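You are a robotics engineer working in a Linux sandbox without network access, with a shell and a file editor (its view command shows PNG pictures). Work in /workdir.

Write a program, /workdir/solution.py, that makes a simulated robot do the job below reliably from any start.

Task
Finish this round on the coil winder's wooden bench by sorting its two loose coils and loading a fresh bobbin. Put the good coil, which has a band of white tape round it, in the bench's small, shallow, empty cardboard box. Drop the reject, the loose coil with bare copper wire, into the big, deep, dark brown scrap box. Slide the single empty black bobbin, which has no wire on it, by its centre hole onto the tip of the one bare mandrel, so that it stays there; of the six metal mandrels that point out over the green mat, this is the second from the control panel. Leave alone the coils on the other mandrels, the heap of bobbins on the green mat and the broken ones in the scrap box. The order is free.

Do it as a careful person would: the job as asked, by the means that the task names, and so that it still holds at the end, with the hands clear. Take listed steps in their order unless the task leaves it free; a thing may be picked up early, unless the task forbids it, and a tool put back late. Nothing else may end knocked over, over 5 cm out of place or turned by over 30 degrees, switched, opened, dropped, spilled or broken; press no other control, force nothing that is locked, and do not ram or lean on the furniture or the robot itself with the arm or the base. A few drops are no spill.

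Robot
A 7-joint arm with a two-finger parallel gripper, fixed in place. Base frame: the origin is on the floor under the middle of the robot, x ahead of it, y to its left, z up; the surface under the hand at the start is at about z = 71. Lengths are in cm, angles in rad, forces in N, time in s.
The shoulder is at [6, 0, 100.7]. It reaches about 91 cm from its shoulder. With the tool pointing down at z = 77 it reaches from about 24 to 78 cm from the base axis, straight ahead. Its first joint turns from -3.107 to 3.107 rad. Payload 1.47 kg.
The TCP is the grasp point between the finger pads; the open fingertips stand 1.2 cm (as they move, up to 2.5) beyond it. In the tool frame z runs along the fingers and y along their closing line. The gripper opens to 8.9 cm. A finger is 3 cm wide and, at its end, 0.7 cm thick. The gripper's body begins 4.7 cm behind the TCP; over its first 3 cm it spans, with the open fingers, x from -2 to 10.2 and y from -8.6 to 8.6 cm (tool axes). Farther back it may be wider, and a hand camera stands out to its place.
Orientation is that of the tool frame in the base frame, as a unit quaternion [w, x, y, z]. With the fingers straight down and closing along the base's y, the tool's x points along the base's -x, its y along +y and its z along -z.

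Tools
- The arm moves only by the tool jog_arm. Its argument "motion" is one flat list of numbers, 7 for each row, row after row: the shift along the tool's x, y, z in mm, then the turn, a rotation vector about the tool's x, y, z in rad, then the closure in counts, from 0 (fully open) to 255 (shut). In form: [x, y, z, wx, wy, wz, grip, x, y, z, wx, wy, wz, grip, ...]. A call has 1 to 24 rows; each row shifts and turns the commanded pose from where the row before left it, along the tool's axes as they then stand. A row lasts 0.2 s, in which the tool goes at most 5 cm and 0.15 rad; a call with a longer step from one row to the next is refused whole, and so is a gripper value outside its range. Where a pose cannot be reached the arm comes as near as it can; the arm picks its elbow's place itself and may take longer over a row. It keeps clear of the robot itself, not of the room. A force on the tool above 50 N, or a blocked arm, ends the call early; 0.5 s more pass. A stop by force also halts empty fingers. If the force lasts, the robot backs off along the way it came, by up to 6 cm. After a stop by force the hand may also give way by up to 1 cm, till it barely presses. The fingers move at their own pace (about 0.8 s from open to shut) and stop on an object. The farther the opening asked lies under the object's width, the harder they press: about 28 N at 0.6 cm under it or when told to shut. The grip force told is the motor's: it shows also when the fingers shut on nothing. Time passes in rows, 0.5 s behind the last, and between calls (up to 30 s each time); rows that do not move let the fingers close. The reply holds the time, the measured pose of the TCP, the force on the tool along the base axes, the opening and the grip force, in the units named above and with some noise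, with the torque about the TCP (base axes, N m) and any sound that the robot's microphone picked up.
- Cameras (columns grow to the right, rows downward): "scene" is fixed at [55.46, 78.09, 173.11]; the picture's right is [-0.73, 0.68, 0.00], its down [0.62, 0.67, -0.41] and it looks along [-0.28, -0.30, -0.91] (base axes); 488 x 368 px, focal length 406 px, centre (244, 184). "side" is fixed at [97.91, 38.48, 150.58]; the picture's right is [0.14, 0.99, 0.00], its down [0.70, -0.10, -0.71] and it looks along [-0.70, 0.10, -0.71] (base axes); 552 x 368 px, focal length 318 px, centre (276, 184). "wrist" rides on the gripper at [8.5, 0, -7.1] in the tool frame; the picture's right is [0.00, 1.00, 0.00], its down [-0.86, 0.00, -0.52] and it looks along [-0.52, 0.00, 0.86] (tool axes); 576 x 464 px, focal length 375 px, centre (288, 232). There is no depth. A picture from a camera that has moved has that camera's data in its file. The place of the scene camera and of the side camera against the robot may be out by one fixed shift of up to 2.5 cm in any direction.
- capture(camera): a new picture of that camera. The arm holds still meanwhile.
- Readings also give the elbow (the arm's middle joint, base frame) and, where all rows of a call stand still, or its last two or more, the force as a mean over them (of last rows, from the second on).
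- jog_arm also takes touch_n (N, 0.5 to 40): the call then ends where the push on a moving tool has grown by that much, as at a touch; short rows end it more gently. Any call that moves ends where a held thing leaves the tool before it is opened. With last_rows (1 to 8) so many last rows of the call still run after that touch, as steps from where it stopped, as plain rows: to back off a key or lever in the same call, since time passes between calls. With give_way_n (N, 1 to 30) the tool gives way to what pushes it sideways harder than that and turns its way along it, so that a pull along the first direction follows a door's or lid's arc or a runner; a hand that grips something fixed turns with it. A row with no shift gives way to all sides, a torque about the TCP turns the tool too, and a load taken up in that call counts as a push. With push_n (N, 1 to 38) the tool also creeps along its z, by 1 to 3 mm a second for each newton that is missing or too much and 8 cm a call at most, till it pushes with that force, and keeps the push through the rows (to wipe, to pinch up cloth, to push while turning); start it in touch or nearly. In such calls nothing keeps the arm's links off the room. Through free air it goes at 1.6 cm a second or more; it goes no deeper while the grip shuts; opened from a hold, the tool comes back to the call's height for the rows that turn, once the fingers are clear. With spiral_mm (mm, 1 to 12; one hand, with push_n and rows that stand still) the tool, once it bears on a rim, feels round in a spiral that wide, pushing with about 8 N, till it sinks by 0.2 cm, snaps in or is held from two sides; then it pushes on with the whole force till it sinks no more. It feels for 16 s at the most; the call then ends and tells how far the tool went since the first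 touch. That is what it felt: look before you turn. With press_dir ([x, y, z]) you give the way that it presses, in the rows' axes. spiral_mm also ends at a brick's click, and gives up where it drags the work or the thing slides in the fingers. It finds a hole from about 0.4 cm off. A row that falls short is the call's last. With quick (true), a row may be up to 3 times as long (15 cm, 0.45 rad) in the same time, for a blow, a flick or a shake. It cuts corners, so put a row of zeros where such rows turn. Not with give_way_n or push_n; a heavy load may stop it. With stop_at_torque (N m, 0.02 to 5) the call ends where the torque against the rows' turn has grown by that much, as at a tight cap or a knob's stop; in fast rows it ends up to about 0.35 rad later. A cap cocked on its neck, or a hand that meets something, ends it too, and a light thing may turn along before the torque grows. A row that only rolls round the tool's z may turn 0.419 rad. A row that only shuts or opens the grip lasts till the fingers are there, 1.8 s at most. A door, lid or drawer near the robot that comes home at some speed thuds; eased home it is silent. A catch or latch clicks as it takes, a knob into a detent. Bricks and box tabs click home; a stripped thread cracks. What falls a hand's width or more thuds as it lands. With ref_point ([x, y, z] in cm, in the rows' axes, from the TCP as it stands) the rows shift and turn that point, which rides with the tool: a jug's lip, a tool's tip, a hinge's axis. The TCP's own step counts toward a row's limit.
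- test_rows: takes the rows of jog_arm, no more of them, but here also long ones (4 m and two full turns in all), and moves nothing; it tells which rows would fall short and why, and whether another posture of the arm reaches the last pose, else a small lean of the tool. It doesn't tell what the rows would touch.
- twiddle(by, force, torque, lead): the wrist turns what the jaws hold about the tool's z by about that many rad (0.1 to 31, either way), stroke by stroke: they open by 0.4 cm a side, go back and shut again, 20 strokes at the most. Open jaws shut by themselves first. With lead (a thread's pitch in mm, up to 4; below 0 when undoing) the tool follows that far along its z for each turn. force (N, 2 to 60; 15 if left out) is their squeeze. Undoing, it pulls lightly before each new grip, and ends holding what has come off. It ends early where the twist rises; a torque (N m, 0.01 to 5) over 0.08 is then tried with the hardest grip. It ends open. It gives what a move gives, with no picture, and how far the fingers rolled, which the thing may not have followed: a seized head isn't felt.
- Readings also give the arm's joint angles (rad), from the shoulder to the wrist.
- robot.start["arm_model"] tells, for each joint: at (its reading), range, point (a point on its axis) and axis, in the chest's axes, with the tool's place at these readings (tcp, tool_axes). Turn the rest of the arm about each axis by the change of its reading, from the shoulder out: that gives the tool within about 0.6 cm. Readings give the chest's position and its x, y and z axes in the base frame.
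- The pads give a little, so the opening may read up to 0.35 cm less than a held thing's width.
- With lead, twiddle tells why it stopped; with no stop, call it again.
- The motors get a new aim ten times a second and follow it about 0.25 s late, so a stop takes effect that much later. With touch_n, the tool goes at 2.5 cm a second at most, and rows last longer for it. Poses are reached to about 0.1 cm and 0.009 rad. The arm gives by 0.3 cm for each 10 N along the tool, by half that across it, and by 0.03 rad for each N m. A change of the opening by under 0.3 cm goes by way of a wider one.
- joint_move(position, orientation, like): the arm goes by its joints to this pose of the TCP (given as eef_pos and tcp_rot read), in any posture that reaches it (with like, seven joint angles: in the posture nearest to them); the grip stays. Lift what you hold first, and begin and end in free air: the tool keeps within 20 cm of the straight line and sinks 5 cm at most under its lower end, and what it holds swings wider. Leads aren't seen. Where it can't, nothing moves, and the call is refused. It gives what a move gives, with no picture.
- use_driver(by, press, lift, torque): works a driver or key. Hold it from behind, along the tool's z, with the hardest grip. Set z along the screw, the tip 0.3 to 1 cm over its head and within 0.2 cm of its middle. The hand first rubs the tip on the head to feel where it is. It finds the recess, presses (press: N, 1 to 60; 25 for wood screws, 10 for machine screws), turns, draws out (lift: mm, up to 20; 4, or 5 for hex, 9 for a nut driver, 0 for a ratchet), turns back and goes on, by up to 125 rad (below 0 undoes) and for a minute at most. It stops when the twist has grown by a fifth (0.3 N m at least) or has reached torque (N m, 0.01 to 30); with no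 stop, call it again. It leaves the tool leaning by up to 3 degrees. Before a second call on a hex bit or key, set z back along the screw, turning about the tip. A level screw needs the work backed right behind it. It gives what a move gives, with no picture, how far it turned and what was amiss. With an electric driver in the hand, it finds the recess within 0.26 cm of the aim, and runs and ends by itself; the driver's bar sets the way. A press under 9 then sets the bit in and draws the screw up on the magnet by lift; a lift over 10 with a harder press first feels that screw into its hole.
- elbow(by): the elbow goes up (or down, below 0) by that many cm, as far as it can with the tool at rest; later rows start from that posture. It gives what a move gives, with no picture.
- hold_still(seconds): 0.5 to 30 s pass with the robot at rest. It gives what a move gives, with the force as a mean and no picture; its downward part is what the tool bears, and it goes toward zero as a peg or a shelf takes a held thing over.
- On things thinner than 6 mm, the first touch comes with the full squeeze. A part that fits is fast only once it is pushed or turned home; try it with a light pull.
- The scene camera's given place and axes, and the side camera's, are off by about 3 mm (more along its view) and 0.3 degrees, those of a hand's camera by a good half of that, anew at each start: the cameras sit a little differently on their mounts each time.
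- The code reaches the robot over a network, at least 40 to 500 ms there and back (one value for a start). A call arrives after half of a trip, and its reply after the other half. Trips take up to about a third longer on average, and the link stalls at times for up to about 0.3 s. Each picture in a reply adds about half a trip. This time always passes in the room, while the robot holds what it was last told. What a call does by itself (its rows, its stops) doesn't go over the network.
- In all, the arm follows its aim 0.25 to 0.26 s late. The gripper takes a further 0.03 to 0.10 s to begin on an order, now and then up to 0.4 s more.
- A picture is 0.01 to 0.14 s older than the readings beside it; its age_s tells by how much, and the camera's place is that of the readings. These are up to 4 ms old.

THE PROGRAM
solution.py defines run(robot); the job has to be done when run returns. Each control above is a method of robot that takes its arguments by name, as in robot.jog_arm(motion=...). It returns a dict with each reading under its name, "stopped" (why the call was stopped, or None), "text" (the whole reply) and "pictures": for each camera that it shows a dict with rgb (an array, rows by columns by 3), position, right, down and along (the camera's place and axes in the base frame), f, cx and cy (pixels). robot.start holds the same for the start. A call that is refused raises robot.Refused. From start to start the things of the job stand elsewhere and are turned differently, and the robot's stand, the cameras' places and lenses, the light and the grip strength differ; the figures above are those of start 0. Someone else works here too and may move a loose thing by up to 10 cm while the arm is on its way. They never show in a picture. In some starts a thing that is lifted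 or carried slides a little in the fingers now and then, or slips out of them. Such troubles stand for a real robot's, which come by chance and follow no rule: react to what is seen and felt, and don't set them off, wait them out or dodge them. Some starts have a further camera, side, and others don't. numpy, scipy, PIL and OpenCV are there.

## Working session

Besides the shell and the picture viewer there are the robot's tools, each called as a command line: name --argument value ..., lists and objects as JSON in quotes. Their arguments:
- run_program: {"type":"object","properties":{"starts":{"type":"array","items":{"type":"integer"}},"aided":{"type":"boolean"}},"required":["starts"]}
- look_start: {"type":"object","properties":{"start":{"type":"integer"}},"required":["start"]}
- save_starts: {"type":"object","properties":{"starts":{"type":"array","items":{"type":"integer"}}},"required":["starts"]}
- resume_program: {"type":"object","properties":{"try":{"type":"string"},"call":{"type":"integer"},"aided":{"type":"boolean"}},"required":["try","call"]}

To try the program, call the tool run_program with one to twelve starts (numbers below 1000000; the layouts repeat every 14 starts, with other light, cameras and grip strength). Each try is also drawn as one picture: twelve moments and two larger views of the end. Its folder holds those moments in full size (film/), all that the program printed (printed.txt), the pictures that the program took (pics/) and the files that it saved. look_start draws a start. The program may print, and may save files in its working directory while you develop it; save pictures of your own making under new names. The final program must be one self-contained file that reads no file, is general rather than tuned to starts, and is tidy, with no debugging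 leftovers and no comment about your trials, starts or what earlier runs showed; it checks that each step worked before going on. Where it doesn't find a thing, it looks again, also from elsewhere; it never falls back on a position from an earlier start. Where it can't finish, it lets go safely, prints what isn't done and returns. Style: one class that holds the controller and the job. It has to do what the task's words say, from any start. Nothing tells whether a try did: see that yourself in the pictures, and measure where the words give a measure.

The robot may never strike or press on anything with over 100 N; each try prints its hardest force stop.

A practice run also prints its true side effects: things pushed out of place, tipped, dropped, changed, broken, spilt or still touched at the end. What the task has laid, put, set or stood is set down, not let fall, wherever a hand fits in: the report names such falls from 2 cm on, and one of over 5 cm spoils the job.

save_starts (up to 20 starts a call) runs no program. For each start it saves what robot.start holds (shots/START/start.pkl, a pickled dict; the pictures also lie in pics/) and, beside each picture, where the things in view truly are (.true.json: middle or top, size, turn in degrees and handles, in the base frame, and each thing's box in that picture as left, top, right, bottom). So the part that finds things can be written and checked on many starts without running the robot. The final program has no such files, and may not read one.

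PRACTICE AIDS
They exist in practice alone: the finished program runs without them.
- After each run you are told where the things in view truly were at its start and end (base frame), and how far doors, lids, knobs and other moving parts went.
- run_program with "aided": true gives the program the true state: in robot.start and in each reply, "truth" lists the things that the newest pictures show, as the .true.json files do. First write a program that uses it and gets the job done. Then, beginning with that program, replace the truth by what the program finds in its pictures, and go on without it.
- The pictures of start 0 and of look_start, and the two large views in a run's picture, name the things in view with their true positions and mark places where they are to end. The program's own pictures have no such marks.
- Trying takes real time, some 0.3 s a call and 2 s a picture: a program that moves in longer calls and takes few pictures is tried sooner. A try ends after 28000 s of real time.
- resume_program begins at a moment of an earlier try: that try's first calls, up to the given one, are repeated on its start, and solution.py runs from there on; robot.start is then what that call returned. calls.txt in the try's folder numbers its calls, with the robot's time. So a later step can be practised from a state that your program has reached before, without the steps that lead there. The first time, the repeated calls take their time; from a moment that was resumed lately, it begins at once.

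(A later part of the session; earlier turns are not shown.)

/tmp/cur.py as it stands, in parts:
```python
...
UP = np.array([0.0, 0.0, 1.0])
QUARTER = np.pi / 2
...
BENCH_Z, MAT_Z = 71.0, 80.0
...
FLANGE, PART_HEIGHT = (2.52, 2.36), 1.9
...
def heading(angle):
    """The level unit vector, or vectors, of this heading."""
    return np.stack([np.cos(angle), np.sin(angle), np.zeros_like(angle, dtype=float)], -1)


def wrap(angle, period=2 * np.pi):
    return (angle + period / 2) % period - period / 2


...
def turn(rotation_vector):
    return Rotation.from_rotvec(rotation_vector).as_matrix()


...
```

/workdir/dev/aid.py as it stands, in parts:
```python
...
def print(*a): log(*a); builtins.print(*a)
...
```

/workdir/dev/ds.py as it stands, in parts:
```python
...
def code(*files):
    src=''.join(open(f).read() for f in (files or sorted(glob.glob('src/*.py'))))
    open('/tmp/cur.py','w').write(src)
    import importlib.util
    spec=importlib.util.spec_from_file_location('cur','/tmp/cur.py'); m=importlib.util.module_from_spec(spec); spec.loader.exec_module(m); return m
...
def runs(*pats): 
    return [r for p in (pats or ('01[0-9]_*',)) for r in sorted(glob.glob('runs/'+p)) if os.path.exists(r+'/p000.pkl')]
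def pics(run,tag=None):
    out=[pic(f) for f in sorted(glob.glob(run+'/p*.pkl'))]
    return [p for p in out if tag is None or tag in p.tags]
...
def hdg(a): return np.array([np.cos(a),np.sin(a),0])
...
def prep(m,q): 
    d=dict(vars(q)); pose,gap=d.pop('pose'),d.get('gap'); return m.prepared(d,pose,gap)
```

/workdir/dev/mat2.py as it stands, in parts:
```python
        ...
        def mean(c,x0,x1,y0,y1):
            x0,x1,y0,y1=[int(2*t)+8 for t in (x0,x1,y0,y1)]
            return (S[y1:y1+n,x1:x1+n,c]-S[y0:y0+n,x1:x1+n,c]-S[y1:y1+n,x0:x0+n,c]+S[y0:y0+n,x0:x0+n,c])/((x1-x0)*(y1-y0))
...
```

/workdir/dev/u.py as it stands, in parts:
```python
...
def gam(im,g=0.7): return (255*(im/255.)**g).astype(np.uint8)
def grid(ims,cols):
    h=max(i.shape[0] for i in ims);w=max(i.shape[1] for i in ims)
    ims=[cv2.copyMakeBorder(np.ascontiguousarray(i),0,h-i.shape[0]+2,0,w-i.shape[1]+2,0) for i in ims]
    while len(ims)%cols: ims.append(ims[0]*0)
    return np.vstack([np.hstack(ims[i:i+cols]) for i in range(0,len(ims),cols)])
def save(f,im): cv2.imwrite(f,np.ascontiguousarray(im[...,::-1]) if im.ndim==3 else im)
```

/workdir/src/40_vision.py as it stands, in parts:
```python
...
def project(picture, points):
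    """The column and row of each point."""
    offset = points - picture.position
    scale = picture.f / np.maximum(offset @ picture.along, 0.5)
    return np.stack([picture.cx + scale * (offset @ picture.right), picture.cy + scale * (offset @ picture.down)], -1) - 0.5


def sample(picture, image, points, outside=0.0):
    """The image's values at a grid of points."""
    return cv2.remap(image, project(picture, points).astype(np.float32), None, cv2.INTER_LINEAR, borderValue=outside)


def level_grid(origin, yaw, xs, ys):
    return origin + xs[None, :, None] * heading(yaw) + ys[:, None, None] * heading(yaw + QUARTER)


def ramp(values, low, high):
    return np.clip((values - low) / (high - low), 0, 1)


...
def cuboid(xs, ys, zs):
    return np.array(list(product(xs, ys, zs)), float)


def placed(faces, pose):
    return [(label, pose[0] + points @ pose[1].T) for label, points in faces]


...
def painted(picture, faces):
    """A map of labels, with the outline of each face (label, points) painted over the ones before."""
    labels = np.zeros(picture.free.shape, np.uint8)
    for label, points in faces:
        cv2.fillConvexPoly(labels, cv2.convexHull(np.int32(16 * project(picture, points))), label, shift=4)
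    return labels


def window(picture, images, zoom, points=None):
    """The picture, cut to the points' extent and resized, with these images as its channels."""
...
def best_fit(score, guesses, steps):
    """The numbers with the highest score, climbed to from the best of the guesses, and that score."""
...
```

```bash
cd /workdir && cat >> src/40_vision.py <<'EOF'


# ---------------------------------------------------------------- the boxes

def box_outline(shape, centre, yaw):
    """The corners of the box's rim, foot and hanging flaps."""
    (ix, iy), (ox, oy), flap = np.divide(shape.inner, 2), np.divide(shape.outer, 2), shape.rim - min(shape.inner) / 2
    corners = [(ix + 0.6, iy, shape.rim), (ix, iy + 0.6, shape.rim), (ix + 0.3, iy + 0.3, BENCH_Z),
               (ox, iy, flap), (ix, oy, flap)]
    corners = np.vstack([np.multiply(corners, (x, y, 1)) for x, y in product((1, -1), repeat=2)])
    return [centre[0], centre[1], 0] + corners @ turn(yaw * UP).T


def fit_box(pictures, wood, shape, guesses, others=()):
    """The box whose outline holds the most cardboard, which is warmer in tint than the wood.  Its
    quality is the share of cardboard within the outline less that just round it."""
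    views = []
    for picture in pictures:
        cardboard = ramp(picture.warmth - wood, 0.02, 0.12)
        hidden = painted(picture, [(1, box_outline(box, box.centre, box.yaw)) for box in others])
        free = picture.free * (1 - hidden)
        views.append(window(picture, [(cardboard - 0.5) * free, free], 0.5))

    def outlines(numbers):
        faces = [(1, box_outline(shape, numbers, numbers[2] / 10))]
        return [(view, painted(view, faces)) for view in views]

    def score(numbers):
        return sum(cv2.sumElems(cv2.copyTo(view.channels[0], inside))[0] for view, inside in outlines(numbers))

    numbers, _ = best_fit(score, [(x, y, 10 * yaw) for x, y, yaw in guesses], (1, 1, 1))
    sums = np.zeros((2, 2))
    for view, inside in outlines(numbers):
        border = cv2.dilate(inside, np.ones((9, 9))) - inside
        rim = inside - cv2.erode(inside, np.ones((9, 9)))
        sums += [[np.sum(channel * region) for channel in view.channels] for region in (rim, border)]
    means = sums[:, 0] / (sums[:, 1] + 50)
    box = SimpleNamespace(**vars(shape))
    box.centre, box.yaw, box.quality = np.r_[numbers[:2], shape.rim], numbers[2] / 10, means[0] - means[1]
    return box
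EOF
cat > dev/t_box.py <<'EOF'
import sys; sys.path.insert(0,'dev')
from ds import *
m=code()
N={'scrap box':'brown scrap box','packing box':'empty packing box'}
def wood(P,c,y):
    g=m.level_grid(c-9*m.UP,y,np.arange(-28,62,1.),np.arange(-38,-3,1.))
    return np.median(np.concatenate([m.sample(p,p.warmth,g)[m.sample(p,p.free,g)>.99] for p in P]))
def err(b,T):
    t=T[N[b.name]]; return '%s %5.1f q%.2f'%((b.centre-t['centre'])[:2],np.degrees(m.wrap(b.yaw-np.radians(t['yaw']),np.pi)),b.quality)
for r in runs(*sys.argv[1:]):
    A=[prep(m,q) for q in pics(r)]; P=A[:3]; c,y=P[0].corner,P[0].yaw
    w=wood(P,c,y); B=[]; t=time.time()
    g=m.level_grid(c,y,np.arange(-28,62,5.),np.arange(-38,8,5.)).reshape(-1,3)
    for sh in (m.SCRAP,m.PACKING):
        b=m.fit_box(P,w,sh,[(*q[:2],y) for q in g],B)
        B.append(m.fit_box(P,w,sh,[(*b.centre[:2],a) for a in np.arange(12)*np.pi/12],B))
    o=[]
    for p in A:
        if p.tags[0]=='box_stands':
            b=B[0] if p.kind==m.REJECT else B[1]
            o.append(err(m.fit_box([p],w,b,[(*b.centre[:2],b.yaw)]),p.T))
    print(r[5:],np.array([wood([p],c,y) for p in P+A[3:6]]),*[err(b,P[2].T) for b in B],'|',*o,'%.1fs'%(time.time()-t))
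EOF
python3 dev/t_box.py
```

```text
010_start0 [0.55 0.56 0.57 0.56 0.57 0.56] [1.57 2.35]  88.6 q0.39 [-0.01  0.2 ]  -0.4 q0.74 | [-0.21  0.17]   0.1 q0.77 [1.73 1.66] -89.1 q0.41 0.6s
011_start10 [0.38 0.38 0.38 0.38 0.38 0.38] [3.57 0.03]  88.8 q0.48 [ 0.32 -0.07]  -1.1 q0.76 | [ 0.12 -0.07]  -0.5 q0.75 0.5s
011_start2 [0.46 0.45 0.44 0.46 0.46 0.46] [ 2.11 -1.45]  87.1 q0.37 [-0.12 -0.06]  -0.1 q0.80 | [-0.    0.12]  -0.1 q0.69 [1.26 0.1 ]  84.6 q0.13 0.4s
011_start3 [0.43 0.43 0.42 0.43 0.44 0.44] [0.11 0.09]  -0.1 q0.78 [ 0.1  -0.11]   0.6 q0.81 | [0.07 0.08]  -0.3 q0.77 [-0.14 -0.53]  -0.4 q0.67 0.5s
011_start7 [0.47 0.48 0.47 0.5  0.49 0.5 ] [ 0.07 -0.11]  -0.1 q0.80 [ 0.08 -0.19]   0.8 q0.74 | [-0.12 -0.26]   0.0 q0.58 [ 0.11 -0.71]  -0.3 q0.51 0.5s
012_start10 [0.38 0.38 0.38 0.38 0.38 0.38] [ 3.55 -0.  ]  89.6 q0.49 [ 0.34 -0.06]  -0.7 q0.76 | [ 0.1  -0.08]  -0.5 q0.74 0.5s
012_start7 [0.47 0.48 0.47 0.5  0.49 0.5 ] [ 0.06 -0.14]  -0.1 q0.80 [ 0.04 -0.25]   0.4 q0.74 | [-0.14 -0.17]  -0.5 q0.60 [ 0.08 -0.67]   0.1 q0.53 0.5s
014_start102 [0.43 0.42 0.42 0.42 0.44 0.43] [ 0.34 -0.05]   0.2 q0.82 [ 0.38 -0.15]   0.2 q0.82 | [-0.17 -0.25]   0.3 q0.69 [ 0.55 -0.49]   0.2 q0.81 0.5s
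014_start105 [0.58 0.58 0.57 0.57 0.59 0.59] [0.17 0.13]   0.3 q0.68 [-0.02  0.18]   0.0 q0.78 | [-0.15  0.04]   0.9 q0.67 [ 0.03 -0.24]   1.2 q0.62 0.4s
014_start108 [0.47 0.48 0.48 0.49 0.49 0.48] [ 3.29 -0.05]  89.0 q0.47 [ 0.05 -0.15]  -0.6 q0.74 | [ 0.04 -0.14]  -0.9 q0.68 [-1.    0.13] -77.5 q0.11 0.5s
014_start111 [0.5  0.5  0.49 0.49 0.49 0.49] [-0.3   0.04]  -0.4 q0.73 [-0.08  0.06]   0.3 q0.79 | [ 0.16 -0.1 ]   0.0 q0.76 [-0.05 -0.07]  -2.3 q0.59 0.6s
014_start113 [0.48 0.49 0.5  0.48 0.49 0.49] [ 0.22 -0.13]   0.5 q0.72 [-0.19 -0.15]   0.3 q0.80 | [-0.36  0.15]   0.3 q0.75 [-0.02  0.05]  -1.7 q0.60 0.5s
014_start120 [0.5  0.5  0.51 0.5  0.52 0.51] [-0.03  0.03]  -0.2 q0.75 [ 0.26 -0.11]   0.9 q0.77 | [ 0.18 -0.04]   0.9 q0.84 [-0.01 -0.06]  -1.5 q0.69 0.5s
016_start206 [0.48 0.49 0.48 0.48 0.5  0.49] [3.19 0.21]  88.4 q0.46 [0.13 0.19]  -1.3 q0.75 | [-0.13  0.04]  -0.6 q0.74 [-0.71  0.29] -75.5 q0.11 0.6s
016_start218 [0.43 0.42 0.42 0.41 0.44 0.43] [ 0.4  -0.39]  -0.2 q0.78 [ 0.54 -0.4 ]   0.5 q0.74 | [ 0.15 -0.31]   0.6 q0.82 [ 0.14 -0.42]  -1.0 q0.72 0.5s
016_start229 [0.43 0.44 0.44 0.43 0.44 0.43] [1.72 2.62]  88.4 q0.35 [-0.09  0.12]  -0.5 q0.82 | [-0.11 -0.02]  -0.8 q0.68 [-0.91 -1.13]  84.8 q0.36 0.5s
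016_start235 [0.44 0.43 0.43 0.44 0.44 0.45] [ 2.63 -2.24] -89.6 q0.41 [ 0.13 -0.3 ]   0.2 q0.82 | [0.01 0.06]  -0.1 q0.65 [ 1.66 -0.47]  86.2 q0.15 0.5s
016_start249 [0.42 0.43 0.43 0.43 0.44 0.44] [ 2.47 -2.17]  89.3 q0.45 [-0.17 -0.16]  -0.3 q0.82 | [-0.13 -0.15]   0.4 q0.74 [ 1.76 -0.56]  86.8 q0.20 0.7s
016_start264 [0.47 0.48 0.48 0.48 0.48 0.48] [ 0.22 -0.07]  -0.2 q0.73 [0.21 0.03]   0.6 q0.74 | [-0.04 -0.06]  -0.2 q0.76 [ 0.1  -0.23]   0.7 q0.74 0.5s
```

```bash
cd /workdir && python3 - <<'EOF'
import sys; sys.path.insert(0,'dev')
from ds import *
m=code()
NAMES = {m.GOOD: "taped coil", m.REJECT: "loosely wound reject coil", m.BOBBIN: "empty bobbin"}
L=[]
for r in runs('010*','011_start[237]','014_start1[01][2358]','016_start2[0-4]*'):
    P=pics(r,'look_aslant')[:3]
    for q,k in zip(P,NAMES):
        c=np.array(q.T[NAMES[k]]['centre']); u,v=m.project(q,c).round().astype(int)
        L.append(cv2.resize(gam(q.rgb[v-40:v+40,u-36:u+36],.6),None,fx=2.2,fy=2.2,interpolation=cv2.INTER_CUBIC))
save('/tmp/a.png',grid(L,9))
EOF
```

```text
(no output)
```

View /tmp/a.png

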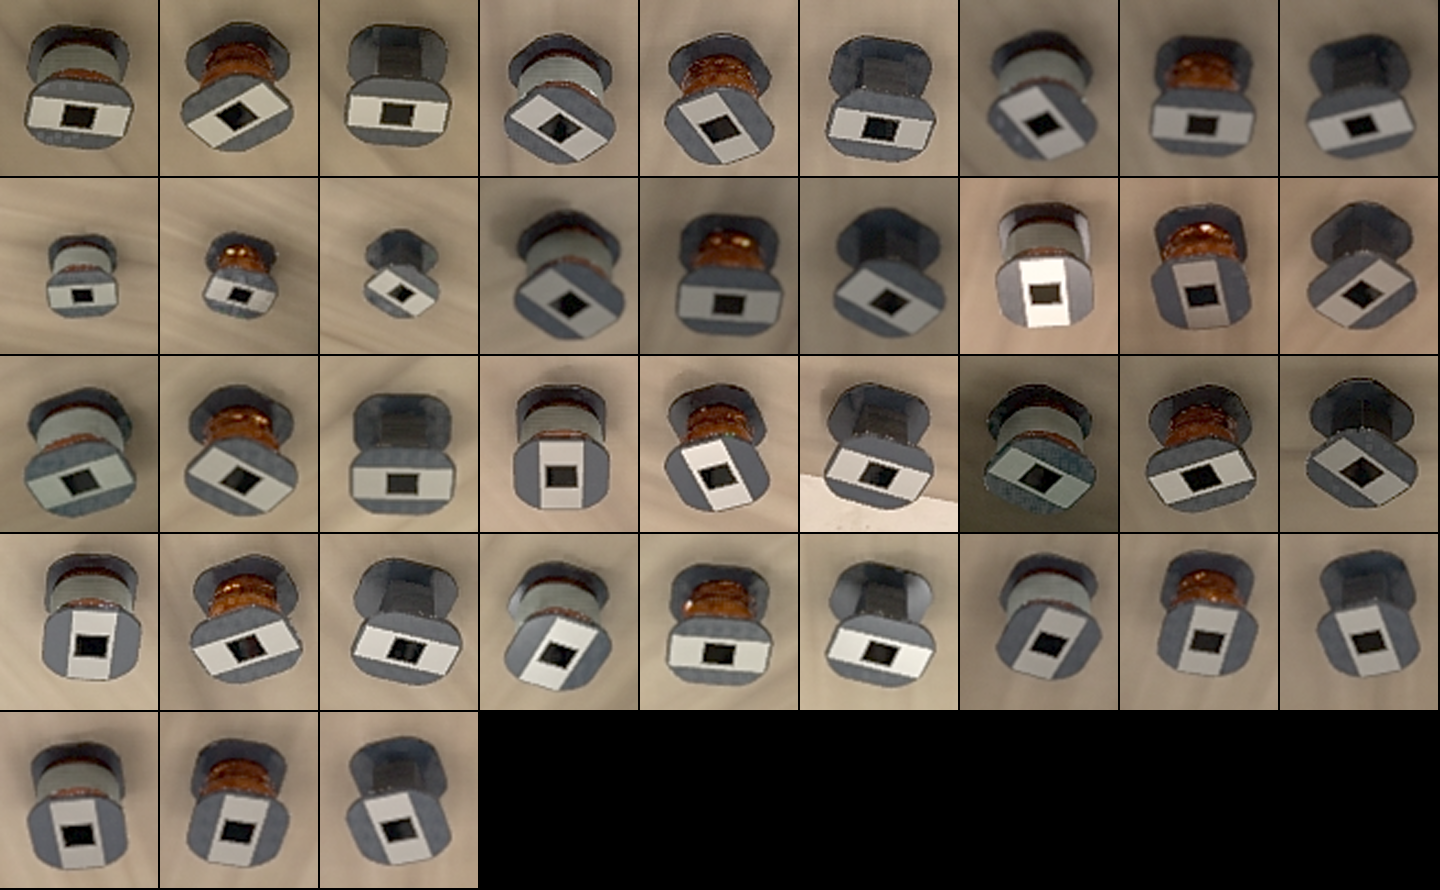

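```bash
cd /workdir && cat >> src/40_vision.py <<'EOF'


def find_box(pictures, wood, shape, places, others=()):
    """The same, searched for at these places and in any yaw."""
    near = fit_box(pictures, wood, shape, [(x, y, 0) for x, y, _ in places], others).centre
    fits = [fit_box(pictures, wood, shape, [(*near[:2], yaw)], others) for yaw in np.arange(4) * np.pi / 4]
    return max(fits, key=lambda box: box.quality)


# ---------------------------------------------------------------- coils and bobbins

def rounded(size, radius, *levels):
    """The outline of a rectangle with round corners, at these z."""
    arc = np.linspace(0, QUARTER, 5)
    corner = np.divide(size, 2) - radius + radius * heading(arc)[:, :2]
    return np.array([(*point * side, z) for point in corner for side in product((1, -1), repeat=2) for z in levels])


def part_faces(picture, pose, core):
    """What the camera sees of a coil or bobbin, far to near.  The part's z runs along its hole, and
    its x along the pale strip on its end."""
    height = (picture.position - pose[0]) @ pose[1][:, 2]
    faces = [(label, points * [1, 1, np.sign(height)]) for label, points in PART_FACES[core]]
    return placed(faces if abs(height) > PART_HEIGHT / 2 else [faces[0], faces[2], faces[1]], pose)


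PART_FACES = {core: [(1, rounded(FLANGE, 0.8, -0.95, -0.87)), (2, rounded((core, core), radius, -0.87, 0.87)),
                     (3, rounded(FLANGE, 0.8, 0.87, 0.95)), (4, cuboid((-1.2, 1.2), (-0.54, 0.54), [0.95])),
                     (5, cuboid((-0.4, 0.4), (-0.4, 0.4), [0.95]))] for core, radius in ((1.2, 0.1), (1.9, 0.8))}


def explained(view, faces):
    """The share of the view's variance that is gone when each face has a colour of its own."""
    labels = painted(view, faces)[view.free > 0.5]
    counts = np.bincount(labels, minlength=1) + 1e-3
    if not hasattr(view, "values"):
        view.values = [channel[view.free > 0.5].astype(float) for channel in view.channels]
        view.values = [values - values.sum() / counts.sum() for values in view.values]
        view.variance = sum(values @ values for values in view.values) + 1e-3
    return sum(np.sum(np.bincount(labels, values, 1) ** 2 / counts) for values in view.values) / view.variance


def part_tints(picture, wood):
    """Where the picture shows plastic or tape, which are colder than the wood, and where copper."""
    return ramp(wood - picture.warmth, 0.08, 0.28), ramp(picture.warmth - wood, 0.35, 0.7)


def spots(picture, image, grid, step):
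    """The points of a level grid at which a part-sized patch of the image stands free, each with a score."""
    def disc(radius):
        return np.float32(np.hypot(*np.mgrid[-3.2:3.3:step, -3.2:3.3:step]) < radius)

    free = sample(picture, picture.free, grid)
    marked = sample(picture, image, grid) * free
    middle, ring = disc(1.05), disc(3.1) - disc(2.3)
    score = cv2.filter2D(marked, -1, middle / middle.sum())
    score -= 1.5 * cv2.filter2D(marked, -1, ring) / (cv2.filter2D(free, -1, ring) + 0.02 * ring.sum())
    score = cv2.GaussianBlur(score * (cv2.filter2D(free, -1, ring / ring.sum()) > 0.55), (0, 0), 0.4 / step)
    peaks = (score > 0.4) & (score == cv2.dilate(score, np.uint8(disc(2.2))))
    return list(zip(grid[peaks], score[peaks]))


def part_pose(numbers, floor, lying):
    """The pose of a part that stands on an end, or lies with its hole along the yaw."""
    x, y, yaw = numbers
    if lying:
        return np.array([x, y, floor + FLANGE[1] / 2]), np.column_stack([heading(yaw + QUARTER), UP, heading(yaw)])
    return np.array([x, y, floor + PART_HEIGHT / 2]), turn(yaw * UP)


def fit_part(picture, wood, near, floor):
    """The coil or bobbin near this point, with the looks of its core."""
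    cold, copper = part_tints(picture, wood)
    zoom = np.clip(30 * np.linalg.norm(near - picture.position) / picture.f, 1, 3)
    view = window(picture, [cold + copper, copper, 0.5 * picture.light], zoom, near + cuboid(*[(-1.7, 1.7)] * 3))
    fits = []
    for lying, core in product((False, True), PART_FACES):
        def score(numbers):
            return explained(view, part_faces(view, part_pose(numbers, floor, lying), core))

        guesses = [(*near[:2], yaw) for yaw in np.arange(12) * np.pi / 12]
        fits.append((*best_fit(score, guesses, (0.3, 0.3, 0.2)), lying, core))
    numbers, quality, lying, core = max(fits, key=lambda fit: fit[1])
    pose = part_pose(numbers, floor, lying)
    labels = painted(view, part_faces(view, pose, 1.2))
    marked, copper, light = view.channels
    core = cv2.erode(np.uint8(labels == 2), np.ones((3, 3))) > 0
    return SimpleNamespace(centre=pose[0], yaw=numbers[2], lying=lying, floor=floor, quality=quality, failed=[], fits=fits, labels=labels, view=view,
                           cover=marked[labels > 0].mean(), n=core.sum() / 900, copper=copper[core].mean(),
                           light=2 * (np.percentile(light[core], 60) - np.median(light[labels == 0])))
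EOF
cat > dev/t_part.py <<'EOF'
import sys; sys.path.insert(0,'dev')
from ds import *
m=code()
NAMES = {m.GOOD: "taped coil", m.REJECT: "loosely wound reject coil", m.BOBBIN: "empty bobbin"}
def wood(P,c,y):
    g=m.level_grid(c-9*m.UP,y,np.arange(-28,62,1.),np.arange(-38,-3,1.))
    return np.median(np.concatenate([m.sample(p,p.warmth,g)[m.sample(p,p.free,g)>.99] for p in P]))
L=[]
for r in runs(*sys.argv[2:]):
    A=[prep(m,q) for q in pics(r)]; P=A[:3]; c,y=P[0].corner,P[0].yaw; w=wood(P,c,y); Rb=m.turn(y*m.UP)
    g=m.level_grid(c-8*m.UP,y,np.arange(-34,70,.2),np.arange(-43,18,.2))
    if 's' in sys.argv[1]:
      print(r)
      for p in P:
        o=[]
        for x,s in m.spots(p,sum(m.part_tints(p,w)),g,.2):
            d,k=min((np.linalg.norm((x-P[2].T[n]['centre'])[:2]),k) for k,n in NAMES.items())
            o.append('%s %.1f s%.2f'%(k[:3],d,s) if d<2 else '(%.0f %.0f s%.2f)'%(*((x-c)@Rb)[:2],s))
        print('   ',*o)
    if 'f' in sys.argv[1]:
      todo=list(zip(A[3:6],NAMES))+[(p,p.kind) for p in A if p.tags[0]=='recheck']
      for p,k in todo:
        t=p.T[NAMES[k]]; t0=time.time()
        S=m.spots(p,sum(m.part_tints(p,w)),g,.2); x,s=min(S,key=lambda e:np.linalg.norm(e[0]-t['centre']),default=(np.array(t['centre']),0))
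        f=m.fit_part(p,w,x,71.)
        print(r[5:],p.tags[0][:4],k[:3],'s%.2f'%s,(x-t['centre'])[:2],(f.centre-t['centre'])[:2],'%5.1f'%np.degrees(m.wrap(f.yaw-np.radians(t['yaw']),np.pi)),np.array([e[1] for e in f.fits]),'cov %.2f n %.2f cu %.2f li %.2f'%(f.cover,f.n,f.copper,f.light),'%.1fs'%(time.time()-t0))
EOF
python3 dev/t_part.py s '010*' '011_start[27]' '014_start10[25]' '016_start2[0-3]*'
```

```text
runs/010_start0
    rej 0.1 s0.85 goo 0.1 s0.83 (-21 0 s0.79) (-12 1 s0.78) (-6 11 s0.46)
    emp 0.1 s0.77 rej 0.4 s0.88 goo 0.2 s0.88 (-1 8 s0.53)
    emp 0.1 s0.85 goo 0.2 s0.86
runs/011_start2
    emp 0.3 s0.92 goo 0.3 s0.90
    emp 0.3 s0.81 rej 0.3 s0.84 goo 0.1 s0.94 (-1 7 s0.53)
    rej 0.3 s0.85 goo 0.4 s0.90 (-22 -4 s0.88) (-14 -1 s0.84) (-9 10 s0.56)
runs/011_start7
    emp 0.3 s0.90 rej 0.2 s0.91 goo 0.4 s0.87 (-15 -4 s0.80) (-17 4 s0.82) (-12 6 s0.73) (-11 12 s0.53)
    emp 0.3 s0.92 rej 0.2 s0.84 goo 0.3 s0.93 (-1 7 s0.52)
    emp 0.3 s0.90 goo 0.2 s0.89
runs/014_start102
    emp 0.1 s0.85 goo 0.0 s0.95
    emp 0.5 s0.87 rej 0.2 s0.87 goo 0.4 s0.94 (-14 -2 s0.90) (-0 7 s0.52)
    goo 0.5 s0.86 (-9 -9 s0.86) (-14 -2 s0.86) (-9 1 s0.83)
runs/014_start105
    emp 0.1 s0.85 goo 0.1 s0.84
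    emp 0.2 s0.88 rej 0.4 s0.83 goo 0.2 s0.89 (-18 5 s0.42) (-1 8 s0.49)
    emp 0.2 s0.86 rej 0.2 s0.88 goo 0.2 s0.87 (-14 -4 s0.74) (-17 4 s0.76) (-12 6 s0.67) (-11 13 s0.55)
runs/016_start206
    emp 0.0 s0.88 rej 0.4 s0.83 goo 0.1 s0.91
    emp 0.2 s0.79 rej 0.1 s0.80 goo 0.1 s0.91 (34 -1 s0.41) (-17 5 s0.61) (-1 8 s0.49)
    goo 0.1 s0.91 (-16 5 s0.82) (-8 6 s0.84) (-18 10 s0.79)
runs/016_start218
    rej 0.5 s0.92 goo 0.4 s0.89 (-9 -13 s0.81) (-13 -6 s0.82) (-9 -3 s0.79)
    emp 0.3 s0.81 rej 0.3 s0.84 goo 0.5 s0.92 (-13 -6 s0.91) (-0 8 s0.53)
    emp 0.4 s0.92 goo 0.5 s0.91
runs/016_start229
    rej 0.1 s0.84 goo 0.1 s0.89 (-23 -0 s0.86) (-14 2 s0.82) (-24 5 s0.86) (-11 8 s0.50)
    emp 0.1 s0.84 rej 0.2 s0.90 goo 0.1 s0.92 (-23 -0 s0.78) (-24 5 s0.68) (-1 7 s0.54)
    emp 0.1 s0.90 goo 0.1 s0.88
runs/016_start235
    emp 0.5 s0.86 goo 0.3 s0.91
    emp 0.4 s0.81 rej 0.3 s0.84 goo 0.4 s0.94 (34 -1 s0.41) (-17 1 s0.71) (-19 6 s0.68) (-0 7 s0.52)
    rej 0.3 s0.87 goo 0.1 s0.89 (-17 1 s0.88) (-9 3 s0.85) (-19 6 s0.84) (-5 10 s0.44)
```

```bash
cd /workdir && python3 dev/t_part.py f '010*' '011_start[37]' '014_start10[25]' '016_start2[0]*'
```

```text
010_start0 look goo s0.71 [-0.37  0.27] [0.12 0.01]   0.9 [0.76 0.75 0.64 0.62] cov 0.74 n 1.11 cu 0.19 li -0.57 0.4s
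010_start0 look rej s0.77 [-0.17  0.07] [0.11 0.03] -89.7 [0.81 0.77 0.69 0.69] cov 0.82 n 1.06 cu 0.97 li -1.69 0.4s
010_start0 look emp s0.75 [-0.07  0.07] [ 0.17 -0.02]   2.1 [0.86 0.85 0.77 0.76] cov 0.83 n 1.03 cu 0.00 li -1.83 0.4s
010_start0 rech goo s0.80 [0.03 0.07] [ 0.15 -0.01]   0.3 [0.88 0.88 0.61 0.64] cov 0.89 n 0.22 cu 0.00 li 0.01 0.4s
010_start0 rech rej s0.89 [ 0.23 -0.13] [ 0.   -0.11]  89.3 [0.82 0.81 0.68 0.7 ] cov 0.90 n 0.18 cu 0.95 li -1.64 0.4s
010_start0 rech emp s0.87 [-0.07  0.07] [0.07 0.15]   0.2 [0.92 0.92 0.72 0.77] cov 0.90 n 0.14 cu 0.00 li -1.82 0.4s
011_start3 look goo s0.79 [-0.67  0.47] [-0.19  0.06]  82.2 [0.75 0.74 0.65 0.65] cov 0.78 n 1.14 cu 0.00 li -0.31 0.5s
011_start3 look rej s0.73 [-0.47  0.07] [-0.21  0.02]  85.9 [0.8  0.76 0.73 0.72] cov 0.79 n 1.01 cu 0.99 li -1.66 0.4s
011_start3 look emp s0.83 [-0.37  0.27] [-0.16  0.07]  -0.5 [0.88 0.89 0.79 0.78] cov 0.90 n 1.14 cu 0.00 li -1.75 0.5s
011_start3 rech goo s0.93 [-0.27 -0.13] [-0.23 -0.08]  -0.9 [0.86 0.87 0.55 0.59] cov 0.98 n 0.15 cu 0.00 li -0.17 0.3s
011_start3 rech rej s0.84 [-0.27  0.07] [-0.16  0.03]   0.1 [0.85 0.85 0.64 0.67] cov 0.91 n 0.29 cu 0.83 li -1.23 0.4s
011_start3 rech emp s0.94 [-0.37  0.07] [-0.15 -0.01]   0.1 [0.88 0.89 0.67 0.69] cov 0.97 n 0.30 cu 0.00 li -1.81 0.4s
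011_start7 look goo s0.81 [-0.37  0.87] [-0.15  0.37]  -0.1 [0.79 0.79 0.74 0.73] cov 0.81 n 1.06 cu 0.00 li -0.22 0.5s
011_start7 look rej s0.78 [-0.47  0.77] [-0.22  0.32]  86.2 [0.78 0.76 0.72 0.71] cov 0.78 n 1.02 cu 0.91 li -1.30 0.5s
011_start7 look emp s0.81 [-0.27  0.37] [-0.19  0.27]   1.2 [0.88 0.89 0.78 0.78] cov 0.87 n 1.06 cu 0.00 li -1.66 0.5s
011_start7 rech goo s0.93 [-0.17  0.27] [-0.12  0.05]  -0.5 [0.91 0.93 0.68 0.71] cov 0.96 n 0.24 cu 0.00 li 0.03 0.6s
011_start7 rech rej s0.79 [-0.67 -0.03] [-0.31 -0.  ]  -0.5 [0.83 0.81 0.7  0.7 ] cov 0.85 n 0.66 cu 0.93 li -1.11 0.6s
014_start102 look goo s0.80 [-0.37 -1.03] [ 0.08 -0.31]   1.1 [0.8  0.75 0.66 0.66] cov 0.74 n 1.14 cu 0.00 li -0.73 0.6s
014_start102 look rej s0.74 [-0.37 -0.43] [-0.13 -0.28]  81.7 [0.81 0.78 0.75 0.74] cov 0.82 n 1.03 cu 0.97 li -1.60 0.5s
014_start102 look emp s0.80 [-0.27 -0.13] [-0.15 -0.19]   1.8 [0.9  0.91 0.75 0.75] cov 0.92 n 1.07 cu 0.00 li -1.79 0.4s
014_start102 rech goo s0.92 [-0.17 -0.23] [ 0.03 -0.22]  -0.4 [0.9  0.9  0.7  0.74] cov 0.95 n 0.26 cu 0.00 li -0.32 0.6s
014_start102 rech rej s0.81 [-0.17 -0.23] [ 0.02 -0.21]   0.6 [0.86 0.85 0.63 0.66] cov 0.89 n 0.28 cu 0.85 li -1.23 0.5s
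014_start102 rech emp s0.76 [ 0.13 -0.13] [ 0.16 -0.21]  -0.0 [0.93 0.94 0.66 0.7 ] cov 0.88 n 0.18 cu 0.00 li -1.90 0.5s
014_start105 look goo s0.72 [0.43 0.27] [-0.15  0.11]  -0.6 [0.74 0.74 0.41 0.56] cov 0.71 n 0.99 cu 0.02 li -0.79 0.5s
014_start105 look rej s0.71 [-0.27 -0.03] [ 0.09 -0.06]  -0.1 [0.76 0.75 0.65 0.65] cov 0.74 n 0.98 cu 0.91 li -1.15 0.4s
014_start105 look emp s0.77 [-0.07 -0.03] [0.19 0.05]  -0.6 [0.85 0.86 0.75 0.74] cov 0.81 n 1.04 cu 0.00 li -1.83 0.5s
014_start105 rech goo s0.86 [-0.17  0.07] [-0.13  0.05]  -1.0 [0.86 0.86 0.68 0.73] cov 0.86 n 0.26 cu 0.00 li -0.03 0.5s
014_start105 rech rej s0.79 [-0.27 -0.03] [-0.08 -0.07]   0.5 [0.78 0.76 0.66 0.67] cov 0.78 n 0.62 cu 0.90 li -1.22 0.5s
014_start105 rech emp s0.81 [-0.07 -0.03] [-0.06 -0.04]   0.2 [0.86 0.87 0.58 0.62] cov 0.89 n 0.15 cu 0.00 li -1.57 0.5s
016_start206 look goo s0.80 [0.2  0.85] [0.05 0.13]   0.4 [0.7  0.75 0.4  0.58] cov 0.81 n 1.12 cu 0.09 li 0.25 0.6s
016_start206 look rej s0.80 [-0.24  0.5 ] [-0.07  0.1 ]  88.5 [0.81 0.76 0.7  0.7 ] cov 0.80 n 1.03 cu 0.97 li -1.75 0.6s
016_start206 look emp s0.75 [-0.15 -0.15] [0.11 0.06]  -2.7 [0.86 0.86 0.74 0.73] cov 0.84 n 1.05 cu 0.00 li -2.31 0.5s/tmp/cur.py:430: RuntimeWarning: Mean of empty slice.
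  cover=marked[labels > 0].mean(), n=core.sum() / 900, copper=copper[core].mean(),
numpy/_core/_methods.py:144: RuntimeWarning: invalid value encountered in divide
  ret = ret.dtype.type(ret / rcount)
Traceback (most recent call last):
  File "/workdir/dev/t_part.py", line 25, in <module>
    f=m.fit_part(p,w,x,71.)
  File "/tmp/cur.py", line 431, in fit_part
    light=2 * (np.percentile(light[core], 60) - np.median(light[labels == 0])))
               ~~~~~~~~~~~~~^^^^^^^^^^^^^^^^^
IndexError: index -1 is out of bounds for axis 0 with size 0
```

```bash
cd /workdir && python3 - <<'EOF'
import sys; sys.path.insert(0,'dev')
from ds import *
m=code()
L=[]
for r in runs('010*','011_start3','014_start102','016_start206'):
    P=pics(r)
    for q in [p for p in P if p.tags[0]=='measure_mandrel'][1:]+[p for p in P if p.tags[0]=='held_bobbin'][:1]:
        tip=q.corner+12.77*hdg(q.yaw)+8.8*hdg(q.yaw+np.pi/2)+13.7*m.UP
        u,v=m.project(q,tip+1.5*m.UP+2*hdg(q.yaw+np.pi/2)).round().astype(int)
        L.append(cv2.resize(gam(q.rgb[v-50:v+62,u-48:u+48],.8),None,fx=3.6,fy=3.6,interpolation=cv2.INTER_CUBIC))
    L.append(cv2.resize(gam(q.rgb[262:374,240:336],.5),None,fx=3.6,fy=3.6,interpolation=cv2.INTER_CUBIC))
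save('/tmp/a.png',grid(L,4))
EOF
```

```text
(no output)
```

View /tmp/a.png

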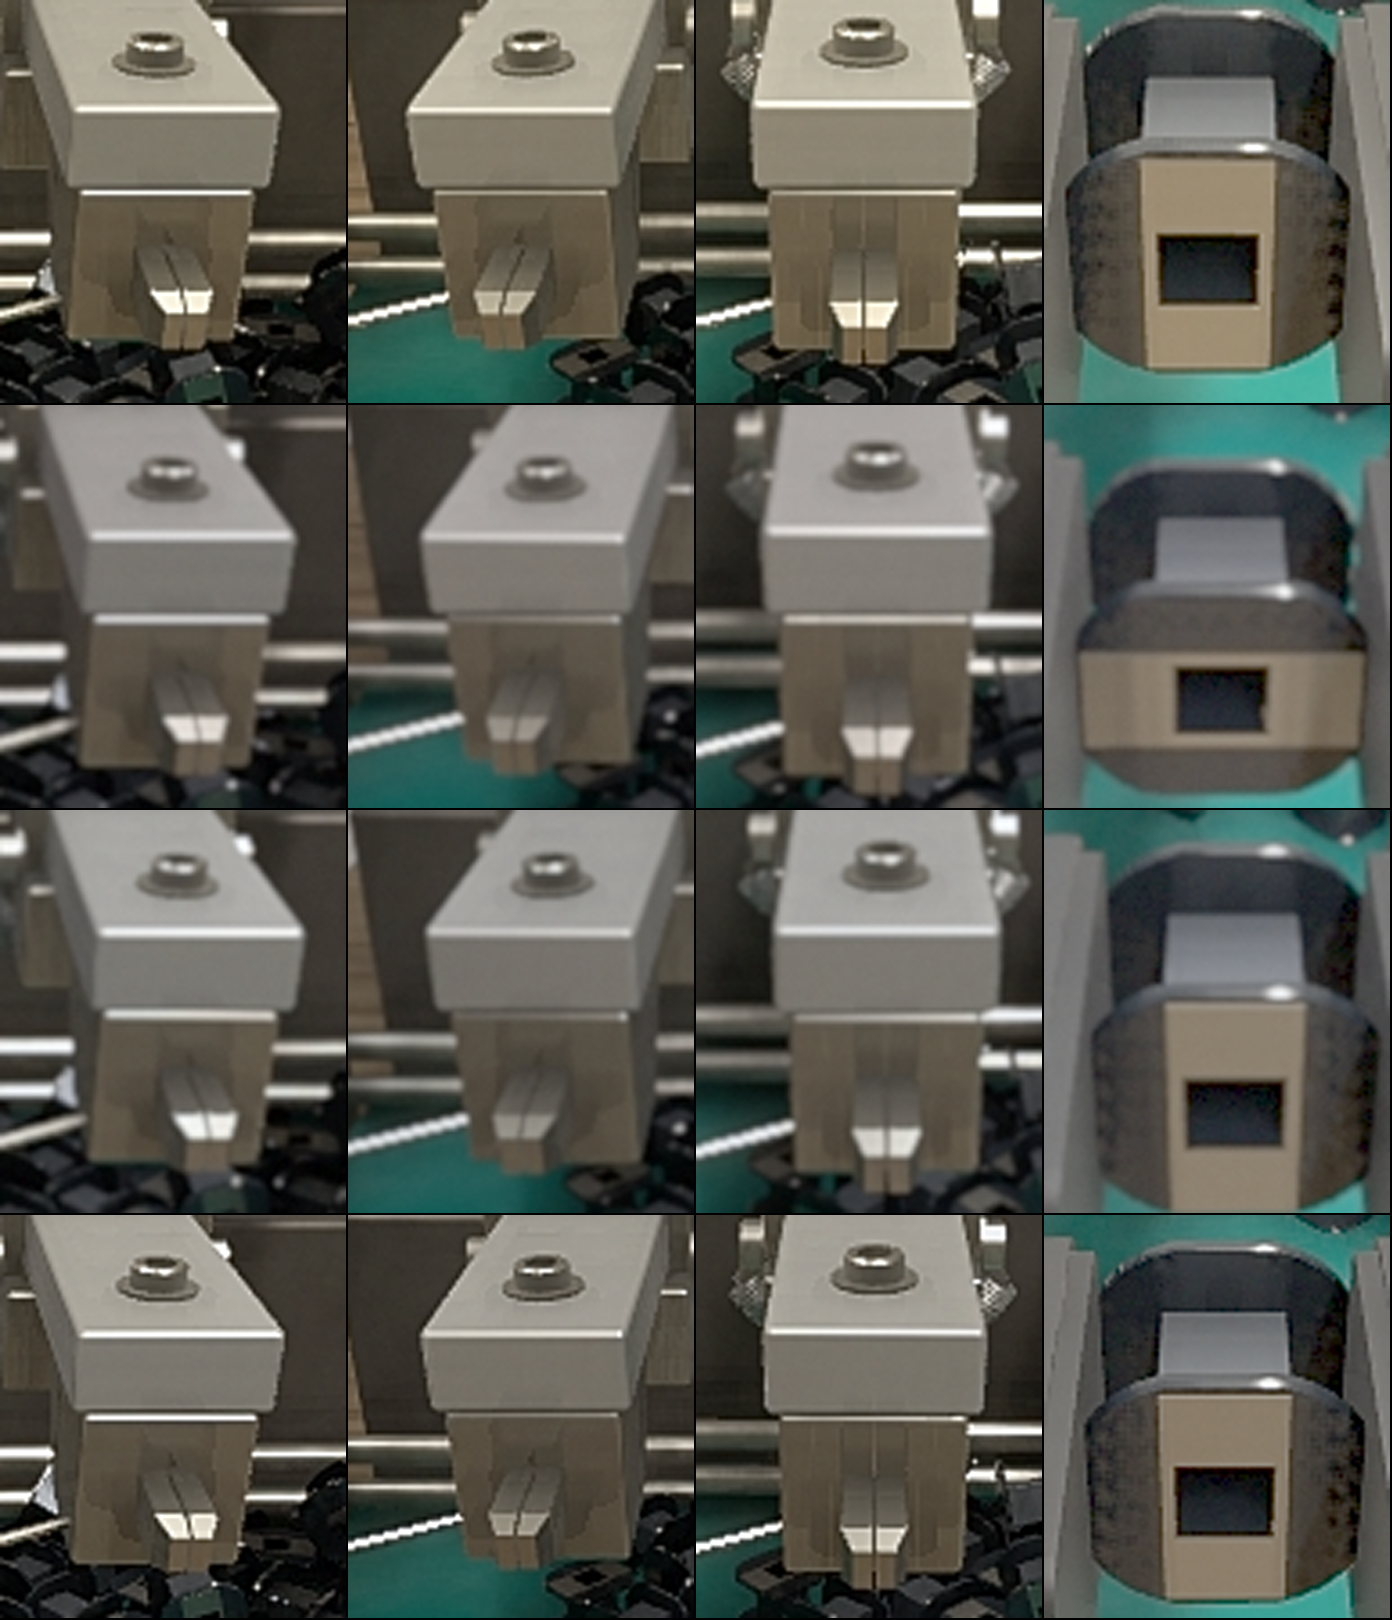

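```bash
cd /workdir && python3 - <<'EOF'
s=open('src/40_vision.py').read()
a=s.index("def part_faces"); b=s.index("def explained")
s=s[:a]+'''PART_FACES = [(1, rounded(FLANGE, 0.8, -0.95, -0.87)), (2, rounded((1.4, 1.4), 0.4, -0.87, 0.87)),
              (3, rounded(FLANGE, 0.8, 0.87, 0.95)), (4, cuboid((-1.2, 1.2), (-0.54, 0.54), [0.95])),
              (5, cuboid((-0.4, 0.4), (-0.4, 0.4), [0.95]))]


def part_faces(picture, pose):
    """What the camera sees of a coil or bobbin, far to near: flange, core, flange, pale strip, hole.
    The part's z runs along the hole and its x along the strip."""
    height = (picture.position - pose[0]) @ pose[1][:, 2]
    faces = [(label, points * [1, 1, np.sign(height)]) for label, points in PART_FACES]
    return placed(faces if abs(height) > PART_HEIGHT / 2 else [faces[0], faces[2], faces[1]], pose)


'''+s[b:]
a=s.index("def fit_part")
s=s[:a]+'''def fit_part(picture, wood, near, floor):
    """The coil or bobbin near this point, with the looks of its core."""
    cold, copper = part_tints(picture, wood)
    zoom = np.clip(30 * np.linalg.norm(near - picture.position) / picture.f, 1, 3)
    view = window(picture, [cold + copper, copper, 0.5 * picture.light], zoom, near + cuboid(*[(-1.7, 1.7)] * 3))
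    fits = []
    for lying in (False, True):
        def score(numbers):
            return explained(view, part_faces(view, part_pose(numbers, floor, lying)))

        numbers = near
        for _ in range(2):
            guesses = [(*numbers[:2], yaw) for yaw in np.arange(12) * np.pi / 12]
            numbers, quality = best_fit(score, guesses, (0.3, 0.3, 0.2))
        fits.append((numbers, quality, lying))
    numbers, quality, lying = max(fits, key=lambda fit: fit[1])
    pose = part_pose(numbers, floor, lying)
    labels = painted(view, part_faces(view, pose))
    marked, copper, light = view.channels
    core = cv2.erode(np.uint8(labels == 2), np.ones((3, 3))) > 0
    if not core.any(): core = labels == 2
    return SimpleNamespace(centre=pose[0], yaw=numbers[2], lying=lying, floor=floor, quality=quality, failed=[], fits=fits, labels=labels, view=view,
                           cover=marked[labels > 0].mean(), n=core.sum() / 900, copper=copper[core].mean(),
                           light=2 * (np.percentile(light[core], 60) - np.median(light[labels == 0])))


# ---------------------------------------------------------------- the mandrel and the bobbin at it

def strokes(*chains):
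    """The chains of points, cut into pieces (pairs of points) about 2 mm long."""
    pieces = []
    for chain in chains:
        for start, end in zip(chain, chain[1:]):
            points = np.linspace(start, end, int(np.linalg.norm(np.subtract(end, start)) / 0.2) + 2)
            pieces += zip(points, points[1:])
    return np.array(pieces)


def slopes(picture, points):
    """A window round the points, whose channels are the colour's slopes along the rows and columns."""
    view = window(picture, [np.float32(picture.rgb)], 3, points)
    colour = cv2.GaussianBlur(view.channels[0], (0, 0), 2.4)
    colour /= cv2.blur(colour.mean(2), (61, 61))[..., None] + 10
    view.channels = [cv2.Sobel(colour, -1, 1, 0), cv2.Sobel(colour, -1, 0, 1)]
    return view


def sharpness(view, pieces):
    """How strongly the colour changes across each piece, for lists of pieces."""
    ends = project(view, pieces).astype(np.float32)
    along = ends[..., 1, :] - ends[..., 0, :]
    along /= np.linalg.norm(along, axis=-1, keepdims=True) + 1e-6
    by_column, by_row = (cv2.remap(channel, ends.mean(-2), None, cv2.INTER_LINEAR) for channel in view.channels)
    return np.sqrt(np.linalg.norm(by_column * along[..., 1:] - by_row * along[..., :1], axis=-1))
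EOF
python3 - <<'EOF'
EOF
cat > /tmp/patch.py <<'EOF'
EOF
echo
```

```text
  File "<stdin>", line 18
    s=s[:a]+'''def fit_part(picture, wood, near, floor):
            ^
SyntaxError: unterminated triple-quoted string literal (detected at line 71)
```

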